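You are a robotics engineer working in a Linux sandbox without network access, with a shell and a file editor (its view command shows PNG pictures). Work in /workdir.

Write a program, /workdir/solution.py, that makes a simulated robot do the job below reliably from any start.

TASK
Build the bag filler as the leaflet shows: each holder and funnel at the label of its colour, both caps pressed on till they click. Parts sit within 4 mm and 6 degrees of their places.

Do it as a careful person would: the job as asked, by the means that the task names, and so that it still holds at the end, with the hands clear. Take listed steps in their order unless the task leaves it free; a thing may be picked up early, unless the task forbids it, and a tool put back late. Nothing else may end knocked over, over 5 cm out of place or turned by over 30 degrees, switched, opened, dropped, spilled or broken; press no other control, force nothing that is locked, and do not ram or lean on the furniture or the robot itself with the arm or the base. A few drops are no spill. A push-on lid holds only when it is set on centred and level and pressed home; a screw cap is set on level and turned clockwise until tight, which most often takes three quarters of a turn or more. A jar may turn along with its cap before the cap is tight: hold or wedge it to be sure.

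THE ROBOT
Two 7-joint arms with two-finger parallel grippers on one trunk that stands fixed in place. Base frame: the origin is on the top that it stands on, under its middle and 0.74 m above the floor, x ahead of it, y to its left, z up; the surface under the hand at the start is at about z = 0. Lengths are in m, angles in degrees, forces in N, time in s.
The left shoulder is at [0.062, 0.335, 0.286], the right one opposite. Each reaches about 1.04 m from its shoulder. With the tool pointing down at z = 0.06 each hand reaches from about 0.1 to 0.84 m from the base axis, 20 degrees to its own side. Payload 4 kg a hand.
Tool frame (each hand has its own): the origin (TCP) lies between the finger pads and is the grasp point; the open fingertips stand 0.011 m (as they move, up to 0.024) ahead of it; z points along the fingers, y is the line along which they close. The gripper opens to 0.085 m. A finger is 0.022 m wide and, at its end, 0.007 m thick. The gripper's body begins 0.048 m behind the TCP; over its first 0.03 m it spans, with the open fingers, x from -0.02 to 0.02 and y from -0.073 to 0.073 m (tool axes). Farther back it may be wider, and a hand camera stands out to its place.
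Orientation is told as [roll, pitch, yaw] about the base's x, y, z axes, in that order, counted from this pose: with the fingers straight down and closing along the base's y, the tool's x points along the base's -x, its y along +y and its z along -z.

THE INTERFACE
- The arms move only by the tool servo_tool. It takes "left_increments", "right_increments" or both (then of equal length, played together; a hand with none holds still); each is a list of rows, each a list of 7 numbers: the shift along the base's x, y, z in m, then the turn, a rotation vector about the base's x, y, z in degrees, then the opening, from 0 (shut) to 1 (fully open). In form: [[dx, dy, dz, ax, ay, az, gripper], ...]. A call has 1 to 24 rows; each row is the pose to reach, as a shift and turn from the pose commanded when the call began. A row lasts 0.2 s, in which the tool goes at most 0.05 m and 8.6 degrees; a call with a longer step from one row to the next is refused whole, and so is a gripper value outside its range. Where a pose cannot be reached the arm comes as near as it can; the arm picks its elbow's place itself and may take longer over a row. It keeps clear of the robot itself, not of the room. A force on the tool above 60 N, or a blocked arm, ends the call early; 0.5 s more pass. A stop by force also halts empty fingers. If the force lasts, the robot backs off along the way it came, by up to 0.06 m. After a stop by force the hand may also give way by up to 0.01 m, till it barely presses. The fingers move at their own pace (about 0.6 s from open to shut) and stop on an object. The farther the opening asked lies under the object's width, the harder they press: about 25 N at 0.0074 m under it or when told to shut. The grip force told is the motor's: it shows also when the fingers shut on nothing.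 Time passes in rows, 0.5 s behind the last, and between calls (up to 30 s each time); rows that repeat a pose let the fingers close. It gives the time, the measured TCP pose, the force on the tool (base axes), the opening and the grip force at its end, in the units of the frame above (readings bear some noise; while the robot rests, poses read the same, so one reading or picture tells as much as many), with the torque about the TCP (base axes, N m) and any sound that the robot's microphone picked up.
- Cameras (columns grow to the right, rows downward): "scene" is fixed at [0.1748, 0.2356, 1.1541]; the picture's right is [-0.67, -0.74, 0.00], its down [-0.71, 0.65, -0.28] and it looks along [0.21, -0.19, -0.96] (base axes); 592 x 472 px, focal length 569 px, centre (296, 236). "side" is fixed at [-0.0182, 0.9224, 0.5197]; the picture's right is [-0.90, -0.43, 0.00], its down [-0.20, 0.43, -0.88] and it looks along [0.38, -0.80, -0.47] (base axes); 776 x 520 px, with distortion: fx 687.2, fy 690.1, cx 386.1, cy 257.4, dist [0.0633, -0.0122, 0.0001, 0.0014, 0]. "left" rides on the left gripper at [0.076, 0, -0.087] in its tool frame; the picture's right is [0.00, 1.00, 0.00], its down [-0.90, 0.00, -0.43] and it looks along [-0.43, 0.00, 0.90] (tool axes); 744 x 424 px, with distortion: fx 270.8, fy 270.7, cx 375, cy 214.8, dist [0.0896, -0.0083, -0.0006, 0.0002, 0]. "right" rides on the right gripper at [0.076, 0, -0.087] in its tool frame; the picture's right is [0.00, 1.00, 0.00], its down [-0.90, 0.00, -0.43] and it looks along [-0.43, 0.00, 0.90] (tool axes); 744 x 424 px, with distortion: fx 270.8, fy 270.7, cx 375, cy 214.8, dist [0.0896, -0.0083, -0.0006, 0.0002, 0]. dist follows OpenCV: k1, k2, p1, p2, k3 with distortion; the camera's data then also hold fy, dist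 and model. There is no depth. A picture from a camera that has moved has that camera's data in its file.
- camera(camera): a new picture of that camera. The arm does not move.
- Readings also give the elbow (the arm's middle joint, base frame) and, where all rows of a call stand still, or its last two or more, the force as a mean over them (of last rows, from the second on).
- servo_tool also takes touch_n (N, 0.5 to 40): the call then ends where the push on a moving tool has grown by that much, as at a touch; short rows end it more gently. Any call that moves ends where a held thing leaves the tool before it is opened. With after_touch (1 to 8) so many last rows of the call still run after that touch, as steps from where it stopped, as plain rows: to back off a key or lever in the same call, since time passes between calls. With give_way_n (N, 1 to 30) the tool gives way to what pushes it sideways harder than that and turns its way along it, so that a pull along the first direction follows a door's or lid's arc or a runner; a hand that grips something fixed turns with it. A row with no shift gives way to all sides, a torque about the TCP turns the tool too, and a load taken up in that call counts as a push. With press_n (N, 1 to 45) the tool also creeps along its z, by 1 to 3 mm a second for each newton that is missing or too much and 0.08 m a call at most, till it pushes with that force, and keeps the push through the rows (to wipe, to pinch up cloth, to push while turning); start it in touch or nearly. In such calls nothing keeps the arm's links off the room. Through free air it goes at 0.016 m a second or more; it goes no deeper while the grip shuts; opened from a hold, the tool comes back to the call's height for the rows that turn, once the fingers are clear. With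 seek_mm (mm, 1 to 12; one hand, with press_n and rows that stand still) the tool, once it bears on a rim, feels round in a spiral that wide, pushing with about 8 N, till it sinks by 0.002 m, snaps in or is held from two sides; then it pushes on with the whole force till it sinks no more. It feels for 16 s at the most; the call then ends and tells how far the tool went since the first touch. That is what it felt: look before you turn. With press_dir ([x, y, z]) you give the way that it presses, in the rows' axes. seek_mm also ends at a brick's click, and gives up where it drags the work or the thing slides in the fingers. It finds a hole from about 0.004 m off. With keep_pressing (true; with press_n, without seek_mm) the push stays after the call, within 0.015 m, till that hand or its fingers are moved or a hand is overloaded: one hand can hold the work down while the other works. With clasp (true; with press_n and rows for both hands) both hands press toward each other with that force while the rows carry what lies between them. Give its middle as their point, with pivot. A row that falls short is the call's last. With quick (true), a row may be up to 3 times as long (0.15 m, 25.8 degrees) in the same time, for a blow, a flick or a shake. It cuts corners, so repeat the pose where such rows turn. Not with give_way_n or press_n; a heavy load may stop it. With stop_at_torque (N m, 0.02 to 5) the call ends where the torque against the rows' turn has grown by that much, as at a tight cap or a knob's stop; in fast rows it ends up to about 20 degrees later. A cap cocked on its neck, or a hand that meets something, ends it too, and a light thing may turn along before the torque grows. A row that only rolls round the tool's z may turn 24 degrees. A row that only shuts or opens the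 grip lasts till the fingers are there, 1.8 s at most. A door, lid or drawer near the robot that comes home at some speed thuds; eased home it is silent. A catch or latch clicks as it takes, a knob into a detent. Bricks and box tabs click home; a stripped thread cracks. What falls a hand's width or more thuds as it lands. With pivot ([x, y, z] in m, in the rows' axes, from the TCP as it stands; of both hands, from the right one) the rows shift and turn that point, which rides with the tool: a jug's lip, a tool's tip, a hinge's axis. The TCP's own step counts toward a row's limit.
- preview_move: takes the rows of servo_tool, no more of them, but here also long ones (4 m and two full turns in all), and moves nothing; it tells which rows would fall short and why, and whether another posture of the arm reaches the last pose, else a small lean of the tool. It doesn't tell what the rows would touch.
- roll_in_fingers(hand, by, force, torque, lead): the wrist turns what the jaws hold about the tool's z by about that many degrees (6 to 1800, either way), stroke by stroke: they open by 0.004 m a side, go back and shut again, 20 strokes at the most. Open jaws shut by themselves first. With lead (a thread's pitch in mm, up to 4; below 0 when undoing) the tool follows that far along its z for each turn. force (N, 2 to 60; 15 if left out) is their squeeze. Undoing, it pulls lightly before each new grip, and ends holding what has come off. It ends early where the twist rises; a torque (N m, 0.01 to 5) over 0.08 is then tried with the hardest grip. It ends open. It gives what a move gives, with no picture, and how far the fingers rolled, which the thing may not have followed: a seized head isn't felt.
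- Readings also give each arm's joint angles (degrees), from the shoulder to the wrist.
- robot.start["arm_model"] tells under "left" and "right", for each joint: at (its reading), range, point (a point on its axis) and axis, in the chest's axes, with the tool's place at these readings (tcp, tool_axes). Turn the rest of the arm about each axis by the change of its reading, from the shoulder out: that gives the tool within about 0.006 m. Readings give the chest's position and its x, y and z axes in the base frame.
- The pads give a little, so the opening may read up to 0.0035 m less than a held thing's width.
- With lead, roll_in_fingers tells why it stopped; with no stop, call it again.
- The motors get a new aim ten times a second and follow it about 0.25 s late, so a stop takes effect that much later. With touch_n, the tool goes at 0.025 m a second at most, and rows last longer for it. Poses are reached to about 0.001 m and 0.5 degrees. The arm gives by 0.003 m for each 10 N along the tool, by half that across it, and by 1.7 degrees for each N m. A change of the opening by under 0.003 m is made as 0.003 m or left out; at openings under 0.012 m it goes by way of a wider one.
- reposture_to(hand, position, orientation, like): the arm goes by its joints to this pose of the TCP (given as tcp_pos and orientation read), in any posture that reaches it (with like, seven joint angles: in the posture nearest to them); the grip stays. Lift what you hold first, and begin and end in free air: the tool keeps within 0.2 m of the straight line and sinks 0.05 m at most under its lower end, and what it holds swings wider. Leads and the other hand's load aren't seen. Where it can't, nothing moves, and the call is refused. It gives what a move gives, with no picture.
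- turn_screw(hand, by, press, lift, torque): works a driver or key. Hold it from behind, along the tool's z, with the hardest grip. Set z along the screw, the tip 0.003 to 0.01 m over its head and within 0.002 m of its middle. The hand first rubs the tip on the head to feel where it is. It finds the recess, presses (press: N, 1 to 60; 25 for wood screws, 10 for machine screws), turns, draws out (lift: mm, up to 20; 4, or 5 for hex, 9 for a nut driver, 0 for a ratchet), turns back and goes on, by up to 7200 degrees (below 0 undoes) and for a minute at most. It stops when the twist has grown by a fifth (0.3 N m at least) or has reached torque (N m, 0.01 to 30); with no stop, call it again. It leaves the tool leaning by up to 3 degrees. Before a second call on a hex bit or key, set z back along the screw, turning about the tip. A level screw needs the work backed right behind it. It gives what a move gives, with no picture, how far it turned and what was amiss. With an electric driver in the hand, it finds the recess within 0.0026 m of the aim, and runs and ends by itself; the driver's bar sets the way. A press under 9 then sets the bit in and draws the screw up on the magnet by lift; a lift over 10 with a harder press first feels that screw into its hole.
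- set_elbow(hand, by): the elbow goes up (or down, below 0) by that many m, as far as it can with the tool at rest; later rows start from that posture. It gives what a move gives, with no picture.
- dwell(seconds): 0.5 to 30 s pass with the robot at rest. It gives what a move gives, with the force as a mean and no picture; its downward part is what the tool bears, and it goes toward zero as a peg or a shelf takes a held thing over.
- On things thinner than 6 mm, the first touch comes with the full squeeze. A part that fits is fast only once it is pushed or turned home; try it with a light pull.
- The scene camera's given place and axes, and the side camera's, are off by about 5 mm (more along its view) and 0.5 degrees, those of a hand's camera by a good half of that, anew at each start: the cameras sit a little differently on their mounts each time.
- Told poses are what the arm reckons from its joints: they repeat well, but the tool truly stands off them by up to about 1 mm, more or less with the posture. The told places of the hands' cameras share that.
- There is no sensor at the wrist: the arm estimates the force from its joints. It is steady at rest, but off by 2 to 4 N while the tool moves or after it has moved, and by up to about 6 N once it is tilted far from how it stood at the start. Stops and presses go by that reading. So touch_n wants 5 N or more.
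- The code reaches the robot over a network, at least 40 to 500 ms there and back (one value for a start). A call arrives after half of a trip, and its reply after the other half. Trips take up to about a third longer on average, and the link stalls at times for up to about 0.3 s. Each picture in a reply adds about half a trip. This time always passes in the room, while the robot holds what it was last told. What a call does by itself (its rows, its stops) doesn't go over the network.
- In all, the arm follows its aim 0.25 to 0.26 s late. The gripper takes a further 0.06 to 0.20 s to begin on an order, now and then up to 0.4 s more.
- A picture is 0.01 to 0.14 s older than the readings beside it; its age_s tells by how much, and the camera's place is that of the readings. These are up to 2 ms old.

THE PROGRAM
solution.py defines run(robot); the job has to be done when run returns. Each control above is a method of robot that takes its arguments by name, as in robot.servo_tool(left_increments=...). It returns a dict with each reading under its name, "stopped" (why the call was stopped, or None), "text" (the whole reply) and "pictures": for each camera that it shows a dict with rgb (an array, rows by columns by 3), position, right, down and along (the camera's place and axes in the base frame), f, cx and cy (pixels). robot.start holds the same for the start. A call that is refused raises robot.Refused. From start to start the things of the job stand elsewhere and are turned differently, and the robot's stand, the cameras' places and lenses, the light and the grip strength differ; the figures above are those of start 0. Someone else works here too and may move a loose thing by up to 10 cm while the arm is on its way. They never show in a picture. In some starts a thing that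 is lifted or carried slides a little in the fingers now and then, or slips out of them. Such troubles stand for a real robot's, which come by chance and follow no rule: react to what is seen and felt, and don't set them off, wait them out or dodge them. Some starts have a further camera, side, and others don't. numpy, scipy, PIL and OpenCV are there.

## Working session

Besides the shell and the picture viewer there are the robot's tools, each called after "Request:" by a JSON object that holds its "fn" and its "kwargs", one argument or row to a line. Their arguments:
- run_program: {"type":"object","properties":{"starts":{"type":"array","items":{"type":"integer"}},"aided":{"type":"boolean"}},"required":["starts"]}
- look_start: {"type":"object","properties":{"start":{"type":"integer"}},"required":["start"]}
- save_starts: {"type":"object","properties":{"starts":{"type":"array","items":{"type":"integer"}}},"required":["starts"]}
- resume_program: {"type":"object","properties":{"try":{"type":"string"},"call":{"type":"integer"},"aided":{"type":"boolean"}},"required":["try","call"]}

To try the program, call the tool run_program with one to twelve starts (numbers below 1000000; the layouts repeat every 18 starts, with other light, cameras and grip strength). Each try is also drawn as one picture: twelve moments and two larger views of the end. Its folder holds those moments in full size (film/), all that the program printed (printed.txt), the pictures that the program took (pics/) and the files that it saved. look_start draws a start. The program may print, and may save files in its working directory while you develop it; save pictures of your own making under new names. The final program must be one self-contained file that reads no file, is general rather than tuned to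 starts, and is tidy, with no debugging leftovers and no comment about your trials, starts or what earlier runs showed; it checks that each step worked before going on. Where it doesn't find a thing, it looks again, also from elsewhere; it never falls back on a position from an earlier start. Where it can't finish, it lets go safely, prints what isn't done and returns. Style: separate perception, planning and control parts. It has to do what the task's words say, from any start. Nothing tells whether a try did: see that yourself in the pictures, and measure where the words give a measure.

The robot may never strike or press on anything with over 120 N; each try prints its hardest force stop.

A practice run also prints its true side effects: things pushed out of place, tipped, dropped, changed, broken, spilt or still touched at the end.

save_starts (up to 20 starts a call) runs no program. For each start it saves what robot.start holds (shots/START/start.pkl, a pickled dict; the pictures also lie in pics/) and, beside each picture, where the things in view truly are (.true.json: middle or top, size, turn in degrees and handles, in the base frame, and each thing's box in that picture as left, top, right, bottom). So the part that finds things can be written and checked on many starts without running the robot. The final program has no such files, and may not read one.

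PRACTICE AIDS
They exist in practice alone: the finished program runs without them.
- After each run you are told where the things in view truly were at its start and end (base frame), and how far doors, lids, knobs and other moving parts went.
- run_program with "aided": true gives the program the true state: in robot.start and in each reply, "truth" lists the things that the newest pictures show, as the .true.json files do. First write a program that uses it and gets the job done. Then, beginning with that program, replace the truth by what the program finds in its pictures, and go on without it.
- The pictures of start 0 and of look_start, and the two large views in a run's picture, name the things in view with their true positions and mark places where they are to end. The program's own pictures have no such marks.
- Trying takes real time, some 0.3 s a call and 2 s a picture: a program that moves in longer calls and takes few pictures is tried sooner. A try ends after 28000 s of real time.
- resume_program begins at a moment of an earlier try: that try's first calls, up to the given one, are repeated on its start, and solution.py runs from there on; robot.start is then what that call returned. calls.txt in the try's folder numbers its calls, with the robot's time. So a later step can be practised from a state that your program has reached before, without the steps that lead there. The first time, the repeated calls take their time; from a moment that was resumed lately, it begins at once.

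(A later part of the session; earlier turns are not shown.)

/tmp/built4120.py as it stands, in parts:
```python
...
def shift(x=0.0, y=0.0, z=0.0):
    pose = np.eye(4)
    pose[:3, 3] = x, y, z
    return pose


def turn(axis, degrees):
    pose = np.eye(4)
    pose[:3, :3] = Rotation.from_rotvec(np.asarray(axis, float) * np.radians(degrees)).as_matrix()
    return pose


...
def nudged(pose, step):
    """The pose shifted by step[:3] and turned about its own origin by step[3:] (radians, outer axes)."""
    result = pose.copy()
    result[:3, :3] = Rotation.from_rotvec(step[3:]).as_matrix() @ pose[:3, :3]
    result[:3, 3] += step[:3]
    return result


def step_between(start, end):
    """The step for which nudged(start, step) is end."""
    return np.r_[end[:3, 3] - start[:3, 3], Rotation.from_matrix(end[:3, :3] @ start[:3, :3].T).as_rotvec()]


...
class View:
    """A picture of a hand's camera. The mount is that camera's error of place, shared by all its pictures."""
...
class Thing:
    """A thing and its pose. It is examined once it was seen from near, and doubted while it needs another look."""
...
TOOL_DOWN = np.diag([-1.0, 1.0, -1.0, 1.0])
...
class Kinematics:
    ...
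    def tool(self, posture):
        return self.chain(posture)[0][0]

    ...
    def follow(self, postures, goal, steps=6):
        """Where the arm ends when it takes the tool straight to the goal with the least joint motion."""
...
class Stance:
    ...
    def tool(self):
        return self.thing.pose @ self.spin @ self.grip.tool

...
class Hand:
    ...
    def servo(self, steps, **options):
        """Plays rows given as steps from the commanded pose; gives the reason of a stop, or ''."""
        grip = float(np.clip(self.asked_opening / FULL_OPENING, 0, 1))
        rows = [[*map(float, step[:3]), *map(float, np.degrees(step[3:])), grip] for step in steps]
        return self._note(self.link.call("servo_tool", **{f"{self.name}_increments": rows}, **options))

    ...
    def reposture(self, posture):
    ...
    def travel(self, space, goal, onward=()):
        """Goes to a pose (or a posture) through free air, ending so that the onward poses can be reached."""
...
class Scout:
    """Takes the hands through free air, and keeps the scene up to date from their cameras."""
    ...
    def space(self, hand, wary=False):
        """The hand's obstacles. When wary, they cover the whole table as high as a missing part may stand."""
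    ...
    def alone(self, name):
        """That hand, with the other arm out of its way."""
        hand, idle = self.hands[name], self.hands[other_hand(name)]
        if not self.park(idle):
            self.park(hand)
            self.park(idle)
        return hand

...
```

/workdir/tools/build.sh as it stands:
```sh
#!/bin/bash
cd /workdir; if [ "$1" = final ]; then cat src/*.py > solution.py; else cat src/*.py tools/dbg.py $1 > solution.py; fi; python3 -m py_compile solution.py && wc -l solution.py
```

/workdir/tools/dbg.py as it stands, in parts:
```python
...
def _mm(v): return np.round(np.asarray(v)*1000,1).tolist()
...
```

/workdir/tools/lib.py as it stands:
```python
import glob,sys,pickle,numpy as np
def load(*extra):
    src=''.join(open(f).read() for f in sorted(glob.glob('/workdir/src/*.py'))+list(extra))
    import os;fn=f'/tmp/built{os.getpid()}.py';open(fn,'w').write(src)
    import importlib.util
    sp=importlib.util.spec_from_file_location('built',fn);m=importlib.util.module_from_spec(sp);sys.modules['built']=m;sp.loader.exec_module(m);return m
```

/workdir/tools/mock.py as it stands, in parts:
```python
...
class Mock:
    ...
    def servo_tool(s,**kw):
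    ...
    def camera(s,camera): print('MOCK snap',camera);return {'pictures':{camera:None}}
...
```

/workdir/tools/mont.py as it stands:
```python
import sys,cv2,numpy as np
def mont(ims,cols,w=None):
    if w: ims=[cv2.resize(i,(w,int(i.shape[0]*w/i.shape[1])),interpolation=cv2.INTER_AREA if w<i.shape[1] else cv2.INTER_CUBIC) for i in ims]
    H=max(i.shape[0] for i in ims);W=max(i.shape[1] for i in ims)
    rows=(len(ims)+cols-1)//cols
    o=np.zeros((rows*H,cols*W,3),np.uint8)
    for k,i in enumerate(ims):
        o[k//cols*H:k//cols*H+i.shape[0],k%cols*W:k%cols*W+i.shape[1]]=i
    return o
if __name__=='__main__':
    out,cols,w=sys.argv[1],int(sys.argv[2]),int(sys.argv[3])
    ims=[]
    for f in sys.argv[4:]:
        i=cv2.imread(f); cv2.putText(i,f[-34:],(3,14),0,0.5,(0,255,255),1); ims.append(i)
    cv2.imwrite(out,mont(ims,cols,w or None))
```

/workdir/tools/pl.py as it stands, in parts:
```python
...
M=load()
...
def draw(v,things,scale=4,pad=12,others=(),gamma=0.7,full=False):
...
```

```bash
cd /workdir && cat > tools/exp_land.py <<'E'

def run(robot):
    global _KEYS
    _KEYS=set(robot.start)
    sc=Scout(robot)
    for name,p in (('right',(0.285,0.1,0.3)),('left',(0.3,0.1,0.3))):
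        h=sc.alone(name);G=shift(*p)@turn(Z,200 if name=='right' else 160)@TOOL_DOWN
        h.travel(sc.space(h),G);q=h.arm.follow(h.posture,G)[0][0];h.reposture(q);C=h.arm.tool(q)
        def go(d,n,**o):
            nonlocal C
            st=np.r_[np.array(d)/1000,0,0,0];h.servo([st*(i+1)/n for i in range(n)]+[st],**o);C=nudged(C,st);e=step_between(C,h.pose)
            return f"{d}/{n}: "+' '.join(f'{v:.1f}' for v in e[:3]*1000)+f" ({np.degrees(np.linalg.norm(e[3:])):.2f})"
        print(name,go((0,0,0),1))
        if name=='right': print(h.link.readings['text'])
        for rep in range(2):
            print(' | '.join(go(d,n) for d,n in (((0,0,-20),2),((0,0,-10),2),((0,0,-5),2),((0,0,-5),5),((0,0,-10),5),((0,0,0),8),((0,0,-10),10),((0,0,60),4))))
        print(' | '.join(go(d,1) for d in ((1,0,0),(1,0,0),(-1,0,0),(-1,0,0),(0,1,0),(0,1,0),(0,-1,0),(0,-1,0),(0.3,0,0),(0.3,0,0),(0.3,0,0))))
        print(' | '.join(go(d,n) for d,n in (((0,0,-20),4),((1,0,-4),3),((0,0,-4),3),((0,1,-4),3),((0,0,-4),3),((-1,-1,-4),3),((0,0,-4),3),((0,0,44),3))))
        print('long',' | '.join(go(d,n) for d,n in (((0,0,-40),20),((0,0,40),20),((30,0,0),3),((0,0,0),20),((-30,0,0),3),((0,0,0),20))))
        print('touch',' | '.join(go(d,n,touch_n=6) for d,n in (((0,0,-10),5),((0,0,-10),5),((0,0,-10),5))))
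E
tools/build.sh tools/exp_land.py
```

```text
2250 solution.py
```

Request:
{"fn": "run_program", "kwargs": {
  "starts": [1],
  "aided": true
}}

```text
start 1: the program ran to its end; ended at 188 s after 102 calls; force stops 0; side effects: none; picture: runs/012_start1/film.png
truly, at the start (base frame, m): filler base middle [0.284, 0.156, 0.013], turned 34.0 degrees; upright middle [0.385, 0.581, 0.078], turned -83.0 degrees; upright middle [0.393, 0.506, 0.078], turned -83.0 degrees; funnel deck middle [0.336, 0.394, 0.021], turned 7.0 degrees; red bag holder middle [0.193, -0.261, 0.034], turned -113.0 degrees; red funnel middle [0.432, -0.172, 0.05], turned -90.0 degrees; stopper middle [0.415, -0.237, 0.047], turned -36.0 degrees; yellow bag holder middle [0.264, -0.046, 0.034], turned 25.0 degrees; yellow funnel middle [0.321, -0.305, 0.05], turned 42.0 degrees; stopper middle [0.491, -0.322, 0.039], turned -127.0 degrees; green bag holder middle [0.218, -0.157, 0.034], turned -47.0 degrees; green funnel middle [0.439, -0.044, 0.05], turned 126.0 degrees; stopper middle [0.497, -0.122, 0.047], turned -148.0 degrees; locking cap middle [0.224, 0.598, 0.018], turned -47.0 degrees; locking cap middle [0.191, 0.516, 0.018], turned 112.0 degrees; filler leaflet middle [0.621, 0.153, 0.133], turned -91.0 degrees
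truly, at the end (base frame, m): filler base middle [0.284, 0.156, 0.013], turned 34.0 degrees; upright middle [0.385, 0.581, 0.078], turned -83.0 degrees; upright middle [0.393, 0.506, 0.078], turned -83.0 degrees; funnel deck middle [0.336, 0.394, 0.021], turned 7.0 degrees; red bag holder middle [0.193, -0.261, 0.034], turned -113.0 degrees; red funnel middle [0.432, -0.172, 0.05], turned -90.0 degrees; stopper middle [0.415, -0.237, 0.047], turned -36.0 degrees; yellow bag holder middle [0.264, -0.046, 0.034], turned 25.0 degrees; yellow funnel middle [0.321, -0.305, 0.05], turned 42.0 degrees; stopper middle [0.491, -0.322, 0.039], turned -127.0 degrees; green bag holder middle [0.218, -0.157, 0.034], turned -47.0 degrees; green funnel middle [0.439, -0.044, 0.05], turned 126.0 degrees; stopper middle [0.497, -0.122, 0.047], turned -148.0 degrees; locking cap middle [0.224, 0.598, 0.018], turned -47.0 degrees; locking cap middle [0.191, 0.516, 0.018], turned 112.0 degrees; funnel board middle [0.337, -0.172, 0.012], turned -90.0 degrees
-0.6 0.0 0.1 (0.10) | (0, -1, 0)/1: 0.1 0.1 0.1 (0.10) | (0, -1, 0)/1: 0.2 -0.3 0.3 (0.00) | (0.3, 0, 0)/1: -0.1 -0.2 0.0 (0.10) | (0.3, 0, 0)/1: -0.4 -0.2 0.1 (0.10) | (0.3, 0, 0)/1: -0.2 0.1 0.1 (0.10)
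(0, 0, -20)/4: -0.1 -0.5 -0.2 (0.10) | (1, 0, -4)/3: 0.2 0.3 0.1 (0.10) | (0, 0, -4)/3: -0.0 -0.2 -0.4 (0.10) | (0, 1, -4)/3: 0.4 -0.1 0.1 (0.10) | (0, 0, -4)/3: -0.5 0.2 -0.1 (0.10) | (-1, -1, -4)/3: -0.4 0.1 0.2 (0.10) | (0, 0, -4)/3: -0.4 0.2 0.3 (0.10) | (0, 0, 44)/3: -0.0 -0.1 0.1 (0.10)
long (0, 0, -40)/20: -0.2 -0.1 -0.3 (0.10) | (0, 0, 40)/20: -0.2 -0.3 0.3 (0.00) | (30, 0, 0)/3: -0.2 0.1 -0.3 (0.14) | (0, 0, 0)/20: -0.4 0.1 -0.2 (0.10) | (-30, 0, 0)/3: 0.4 -0.5 0.0 (0.00) | (0, 0, 0)/20: -0.2 0.1 -0.1 (0.10)
touch (0, 0, -10)/5: -0.2 -0.1 -0.2 (0.10) | (0, 0, -10)/5: -0.2 0.0 -0.4 (0.10) | (0, 0, -10)/5: 0.4 0.0 -0.3 (0.10)
left (0, 0, 0)/1: -0.3 0.0 -0.4 (0.10)
(0, 0, -20)/2: -0.1 0.5 -0.2 (0.00) | (0, 0, -10)/2: 0.0 -0.1 -0.2 (0.00) | (0, 0, -5)/2: 0.1 -0.1 -0.1 (0.00) | (0, 0, -5)/5: 0.3 0.2 -0.4 (0.00) | (0, 0, -10)/5: -0.1 -0.4 0.2 (0.00) | (0, 0, 0)/8: -0.1 -0.3 0.3 (0.10) | (0, 0, -10)/10: 0.2 0.5 0.3 (0.00) | (0, 0, 60)/4: 0.0 0.2 0.5 (0.10)
(0, 0, -20)/2: 0.1 0.3 -0.2 (0.10) | (0, 0, -10)/2: -0.3 0.2 -0.2 (0.00) | (0, 0, -5)/2: -0.1 0.3 -0.3 (0.00) | (0, 0, -5)/5: 0.2 0.3 0.2 (0.00) | (0, 0, -10)/5: 0.0 0.0 -0.3 (0.00) | (0, 0, 0)/8: 0.1 0.0 -0.1 (0.10) | (0, 0, -10)/10: -0.1 -0.2 0.1 (0.10) | (0, 0, 60)/4: 0.1 -0.5 0.6 (0.10)
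(1, 0, 0)/1: -0.2 0.3 0.2 (0.10) | (1, 0, 0)/1: 0.3 0.0 0.1 (0.10) | (-1, 0, 0)/1: -0.2 0.1 0.1 (0.10) | (-1, 0, 0)/1: -0.1 -0.7 -0.0 (0.10) | (0, 1, 0)/1: 0.1 0.0 0.1 (0.10) | (0, 1, 0)/1: 0.0 0.6 -0.1 (0.14) | (0, -1, 0)/1: 0.3 -0.2 -0.1 (0.00) | (0, -1, 0)/1: 0.3 0.0 -0.1 (0.00) | (0.3, 0, 0)/1: -0.1 0.0 -0.1 (0.10) | (0.3, 0, 0)/1: -0.4 0.0 -0.1 (0.10) | (0.3, 0, 0)/1: 0.1 -0.1 -0.1 (0.10)
(0, 0, -20)/4: -0.2 0.0 -0.3 (0.00) | (1, 0, -4)/3: 0.2 0.3 0.3 (0.00) | (0, 0, -4)/3: 0.1 0.3 -0.0 (0.00) | (0, 1, -4)/3: 0.1 -0.5 -0.2 (0.00) | (0, 0, -4)/3: -0.2 0.2 0.2 (0.00) | (-1, -1, -4)/3: -0.1 0.0 -0.4 (0.00) | (0, 0, -4)/3: 0.2 0.4 -0.2 (0.00) | (0, 0, 44)/3: -0.7 0.1 0.1 (0.10)
long (0, 0, -40)/20: 0.2 -0.1 0.1 (0.10) | (0, 0, 40)/20: -0.4 -0.1 0.2 (0.10) | (30, 0, 0)/3: 0.2 -0.5 -0.3 (0.00) | (0, 0, 0)/20: 0.1 -0.4 -0.2 (0.10) | (-30, 0, 0)/3: 0.0 0.0 -0.2 (0.10) | (0, 0, 0)/20: 0.1 0.0 -0.2 (0.10)
touch (0, 0, -10)/5: -0.2 -0.3 -0.4 (0.00) | (0, 0, -10)/5: -0.1 0.1 0.2 (0.10) | (0, 0, -10)/5: 0.0 0.3 -0.5 (0.00)
```

```bash
cd /workdir; head -32 runs/012_start1/printed.txt | cut -c1-260 | grep -v "^(0\|truth"; grep -rh "stopped in row" runs/011_start1/log.txt | head -0; grep -rh -o "the arm was blocked; the comm[^\"]\{0,160\}" runs/00*/*.txt | head -2;  grep -rh -o "changed by as much as was asked[^\"]\{0,160\}" runs/00*/*.txt | head -2
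```

```text
right (0, 0, 0)/1: 0.1 0.6 0.3 (0.10)
time: 25.0
left_tcp_pos: [0.1632, 0.5061, 0.2703]
left_orientation: [-0.2, -0.1, -120.1]
left_force: [1.3, 0.0, 0.7]
left_mean force: [1.33, -0.01, 0.72]
left_moment: [0.16, -0.02, -0.14]
left_grip_width: 0.0852
left_grip_force: 0.0
left_joint angles: [-51.6, -12.2, 6.4, 124.1, 1.6, 68.1, -2.7]
left_elbow: [0.0011, 0.264, 0.6971]
right_tcp_pos: [0.2851, 0.1006, 0.3003]
right_orientation: [0.1, 0.0, -160.0]
right_force: [-1.3, -0.3, 0.1]
right_mean force: [-1.29, -0.28, 0.08]
right_moment: [0.03, -0.15, 0.06]
right_grip_width: 0.0852
right_grip_force: 0.0
right_joint angles: [-83.6, -39.3, -108.3, 74.3, -36.9, 91.1, -10.3]
right_elbow: [0.016, -0.062, 0.6081]
right joints allow a turn about the tool's z of: [180.0, -210.0]
chest position: [-0.0, 0.0001, 0.2856]
chest axes: [[1.0, 0.0, 0.0], [0.0, 1.0, 0.0], [0.0, 0.0, 1.0]]
(1, 0, 0)/1: -0.2 0.3 0.1 (0.10) | (1, 0, 0)/1: -0.7 -0.4 0.3 (0.10) | (-1, 0, 0)/1: 0.3 -0.4 0.3 (0.10) | (-1, 0, 0)/1: 0.3 -0.1 0.4 (0.10) | (0, 1, 0)/1: 0.1 0.3 0.2 (0.10) | (0, 1, 0)/1: -0.6 0.0 0.1 (0.10) | (0, -1, 0)/1: 0.1 0.1 0.1 (0.10) | (0, -1, 0)/1:
long (0, 0, -40)/20: -0.2 -0.1 -0.3 (0.10) | (0, 0, 40)/20: -0.2 -0.3 0.3 (0.00) | (30, 0, 0)/3: -0.2 0.1 -0.3 (0.14) | (0, 0, 0)/20: -0.4 0.1 -0.2 (0.10) | (-30, 0, 0)/3: 0.4 -0.5 0.0 (0.00) | (0, 0, 0)/20: -0.2 0.1 -0.1 (0.10)
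touch (0, 0, -10)/5: -0.2 -0.1 -0.2 (0.10) | (0, 0, -10)/5: -0.2 0.0 -0.4 (0.10) | (0, 0, -10)/5: 0.4 0.0 -0.3 (0.10)
left (0, 0, 0)/1: -0.3 0.0 -0.4 (0.10)
the arm was blocked; the commanded pose is now the measured one
changed by as much as was asked; the commanded pose now lies on the row's line, as far along as the tool got {'stopped in row 2 (right hand)': 
changed by as much as was asked; the commanded pose now lies on the row's line, as far along as the tool got
```

```bash
cd /workdir; awk '$1>=379 && $1<=384' runs/011_start1/log.txt | cut -c1-130; cat > tools/vl.py <<'E'
from pl import *
KK={k.name:k for k in vars(M).values() if isinstance(k,M.Kind)}
def vload(run):
    return pickle.load(open(glob.glob(f'/workdir/runs/{run}/views.pkl')[0],'rb'))
def mk(e):
    v=M.View({**e['pic'],'rgb':cv2.imdecode(e['pic']['rgb'],1)},e['mount'],e['w']);v.e=e
    v.things=[M.Thing(KK[n],p.copy(),c) for n,p,c in e['things']];v.held=e['load'] and M.Thing(KK[e['load'][0]],e['load'][1].copy(),e['load'][2]);return v
def show(ims,cols,w=None,name='a'):
    import os
    if os.path.exists(f'/workdir/view/{name}.png'): os.remove(f'/workdir/view/{name}.png')
    cv2.imwrite(f'/workdir/view/{name}.png',mont([i for i in ims if i is not None],cols,w))
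E
cat > tools/t_b.py <<'E'
from vl import *
E=vload('011_start1');ims=[]
for i in (26,44,60,81):
    while not E[i]['load']: i+=1
    v=mk(E[i]);ims.append(draw(v,[v.held],620,pad=20));print(i,v.held.kind.name,v.e['w'])
show(ims,2)
E
python3 tools/t_b.py
```

```text
   379 servo l 11 {'touch_n': 6.0} t595 [404.4, 231.0, 165.4] F [1.1, 1.2, 2.6] w 22.7 stopped in row 11 (left hand): the force on
   380 servo l 4 {'touch_n': 12.0, 'give_way_n': 3} t596 [404.2, 230.7, 165.2] F [1.4, 1.8, 6.3] w 22.7  
   381 servo l 10 {'press_n': 30, 'press_dir': [0, 0, -1]} t599 [405.4, 230.9, 159.6] F [-1.2, 4.3, 29.9] w 22.7  {'heard': 'snap'
   382 servo l 2  t600 [405.6, 231.0, 159.7] F [1.0, 1.2, 0.4] w 42.4  
   383 servo l 6 {'touch_n': 12.0} t602 [406.8, 229.8, 158.0] F [1.1, 1.5, 2.2] w 42.4 stopped in row 3 (left hand): the force on 
   384 servo l 4  t603 [419.7, 226.7, 205.9] F [0.4, 0.2, 0.9] w 42.4  
26 holder 0.036
45 holder 0.036
61 upright 0.012
81 cap 0.0227
```

View /workdir/view/a.png

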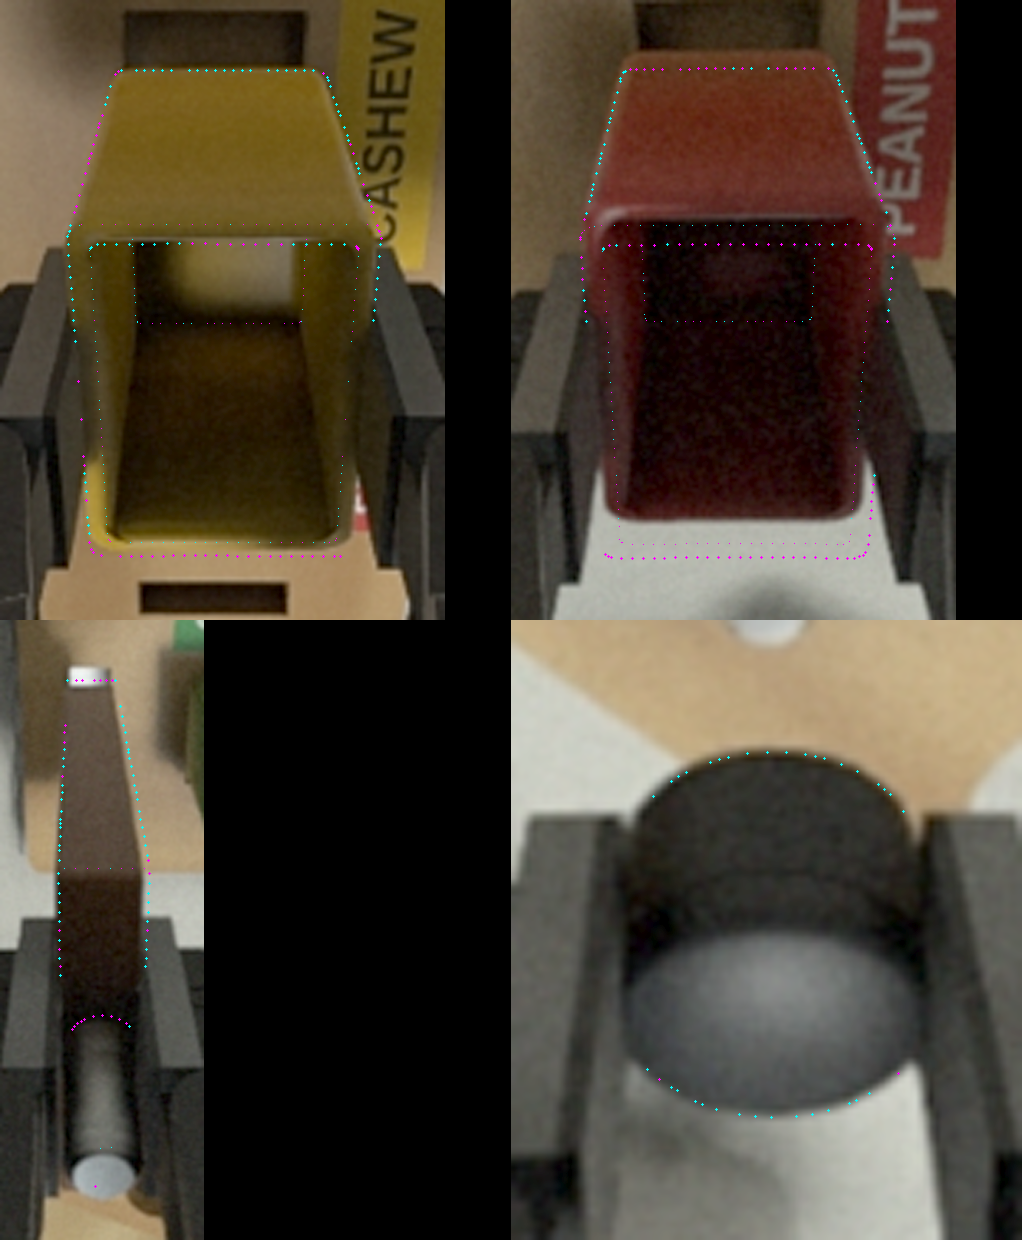

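```bash
cd /workdir && cat > tools/exp_press.py <<'E'

def run(robot):
    def c(tag,rows,g=0.0142/0.085,**o):
        r=robot.servo_tool(left_increments=[[*np.divide(d,1000).tolist(),0,0,0,g] for d in rows],**o)
        print(tag,r['time'],_mm(r['left_tcp_pos']),r['left_force'],r.get('left_mean force'),r['left_grip_width'],r.get('heard'),(r['stopped'] or '')[:200]);return r
    c('down',[(0,0,-2*i) for i in range(1,12)],touch_n=6)
    for n in (6,10,14,18,22,26):
        r=c(f'press{n}',[(0,0,0)]*8,press_n=n,press_dir=[0,0,-1])
        if n==10: print([l for l in r['text'].split('\n') if not l.startswith(('left_','right_','chest'))])
        c(' rest',[(0,0,0)]*3)
        if r.get('heard'): break
    c('up1',[(0,0,1)]*3);c('up1',[(0,0,1)]*3)
    c('open',[(0,0,0)]*2,g=0.5);c('rest',[(0,0,0)]*3,g=0.5);c('up10',[(0,0,5),(0,0,10),(0,0,10)],g=0.5)
    print([(t['name'],t['centre'],t['tilt']) for t in robot.camera(camera='left')['truth'] if 'cap' in t['name'] or 'deck' in t['name']])
E
tools/build.sh tools/exp_press.py
```

```text
2244 solution.py
```

Request:
{"fn": "resume_program", "kwargs": {
  "try": "011_start1",
  "call": 378,
  "aided": true
}}

```text
start 1: the program ran to its end; ended at 614 s after 15 calls; force stops 0; side effects: none; picture: runs/013_start1/film.png
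truly, at the start (base frame, m): filler base middle [0.284, 0.156, 0.013], turned 34.0 degrees; upright middle [0.385, 0.581, 0.078], turned -83.0 degrees; upright middle [0.393, 0.506, 0.078], turned -83.0 degrees; funnel deck middle [0.336, 0.394, 0.021], turned 7.0 degrees; red bag holder middle [0.193, -0.261, 0.034], turned -113.0 degrees; red funnel middle [0.432, -0.172, 0.05], turned -90.0 degrees; stopper middle [0.415, -0.237, 0.047], turned -36.0 degrees; yellow bag holder middle [0.264, -0.046, 0.034], turned 25.0 degrees; yellow funnel middle [0.321, -0.305, 0.05], turned 42.0 degrees; stopper middle [0.491, -0.322, 0.039], turned -127.0 degrees; green bag holder middle [0.218, -0.157, 0.034], turned -47.0 degrees; green funnel middle [0.439, -0.044, 0.05], turned 126.0 degrees; stopper middle [0.497, -0.122, 0.047], turned -148.0 degrees; locking cap middle [0.224, 0.598, 0.018], turned -47.0 degrees; locking cap middle [0.191, 0.516, 0.018], turned 112.0 degrees; filler leaflet middle [0.621, 0.153, 0.133], turned -91.0 degrees
truly, at the end (base frame, m): filler base middle [0.284, 0.156, 0.013], turned 34.0 degrees; upright middle [0.17, 0.079, 0.076], turned -146.0 degrees; upright middle [0.398, 0.233, 0.076], turned -146.0 degrees; funnel deck middle [0.284, 0.156, 0.129], turned 34.0 degrees; red bag holder middle [0.218, 0.111, 0.044], turned -146.0 degrees; red funnel middle [0.432, -0.172, 0.05], turned -90.0 degrees; stopper middle [0.415, -0.237, 0.047], turned -36.0 degrees; yellow bag holder middle [0.284, 0.156, 0.044], turned 34.0 degrees; yellow funnel middle [0.321, -0.305, 0.05], turned 42.0 degrees; stopper middle [0.491, -0.322, 0.039], turned -127.0 degrees; green bag holder middle [0.351, 0.201, 0.044], turned 34.0 degrees;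 green funnel middle [0.439, -0.044, 0.05], turned 126.0 degrees; stopper middle [0.497, -0.122, 0.047], turned -148.0 degrees; locking cap middle [0.224, 0.598, 0.018], turned -47.0 degrees; locking cap middle [0.398, 0.233, 0.144], turned 39.0 degrees; filler leaflet middle [0.621, 0.153, 0.133], turned -91.0 degrees
down 595.0 [404.3, 231.0, 165.2] [1.0, 1.2, 1.9] None 0.0227 None stopped in row 11 (left hand): the force on the tool changed by as much as was asked; the commanded pose now lies on the row's line, as far along as the tool got
press6 597.2 [404.6, 230.9, 165.0] [1.0, 1.4, 5.4] [0.97, 1.47, 5.12] 0.0227 None 
 rest 598.3 [404.6, 230.9, 165.0] [1.0, 1.4, 5.4] [1.01, 1.46, 5.43] 0.0227 None 
press10 600.5 [404.7, 231.1, 164.9] [1.0, 1.0, 10.3] [1.12, 1.05, 9.9] 0.0227 None 
['time: 600.5', "left joints allow a turn about the tool's z of: [240.0, -240.0]"]
 rest 601.6 [404.7, 231.1, 164.9] [1.1, 1.0, 10.2] [1.09, 1.01, 10.26] 0.0227 None 
press14 603.8 [404.7, 231.1, 164.7] [1.0, 1.6, 14.6] [1.07, 1.61, 13.54] 0.0227 None 
 rest 604.9 [404.7, 231.1, 164.7] [0.9, 1.6, 14.7] [0.98, 1.62, 14.69] 0.0227 None 
press18 607.0 [404.5, 231.0, 163.9] [1.0, 2.3, 17.2] [0.81, 2.15, 16.67] 0.0227 snap 
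 rest 608.2 [404.5, 231.0, 163.8] [0.9, 2.3, 17.0] [0.96, 2.32, 17.07] 0.0227 None 
up1 609.3 [404.4, 231.0, 163.8] [1.1, 2.3, 17.0] [0.98, 2.3, 17.08] 0.0227 None 
up1 610.5 [404.6, 231.2, 163.8] [1.0, 1.8, 14.6] [0.99, 1.72, 14.6] 0.0227 None 
open 612.0 [404.5, 231.3, 163.9] [1.6, 0.6, 0.1] [1.69, 0.82, 0.3] 0.0428 None 
rest 613.2 [404.6, 231.3, 163.9] [1.6, 0.6, 0.1] [1.68, 0.71, 0.12] 0.0428 None 
up10 614.3 [404.0, 231.2, 168.5] [1.6, 0.6, 0.2] None 0.0428 None 
[('funnel deck', [0.284, 0.156, 0.129], 0), ('locking cap', [0.224, 0.598, 0.018], 0), ('locking cap', [0.398, 0.233, 0.144], 0)]
```

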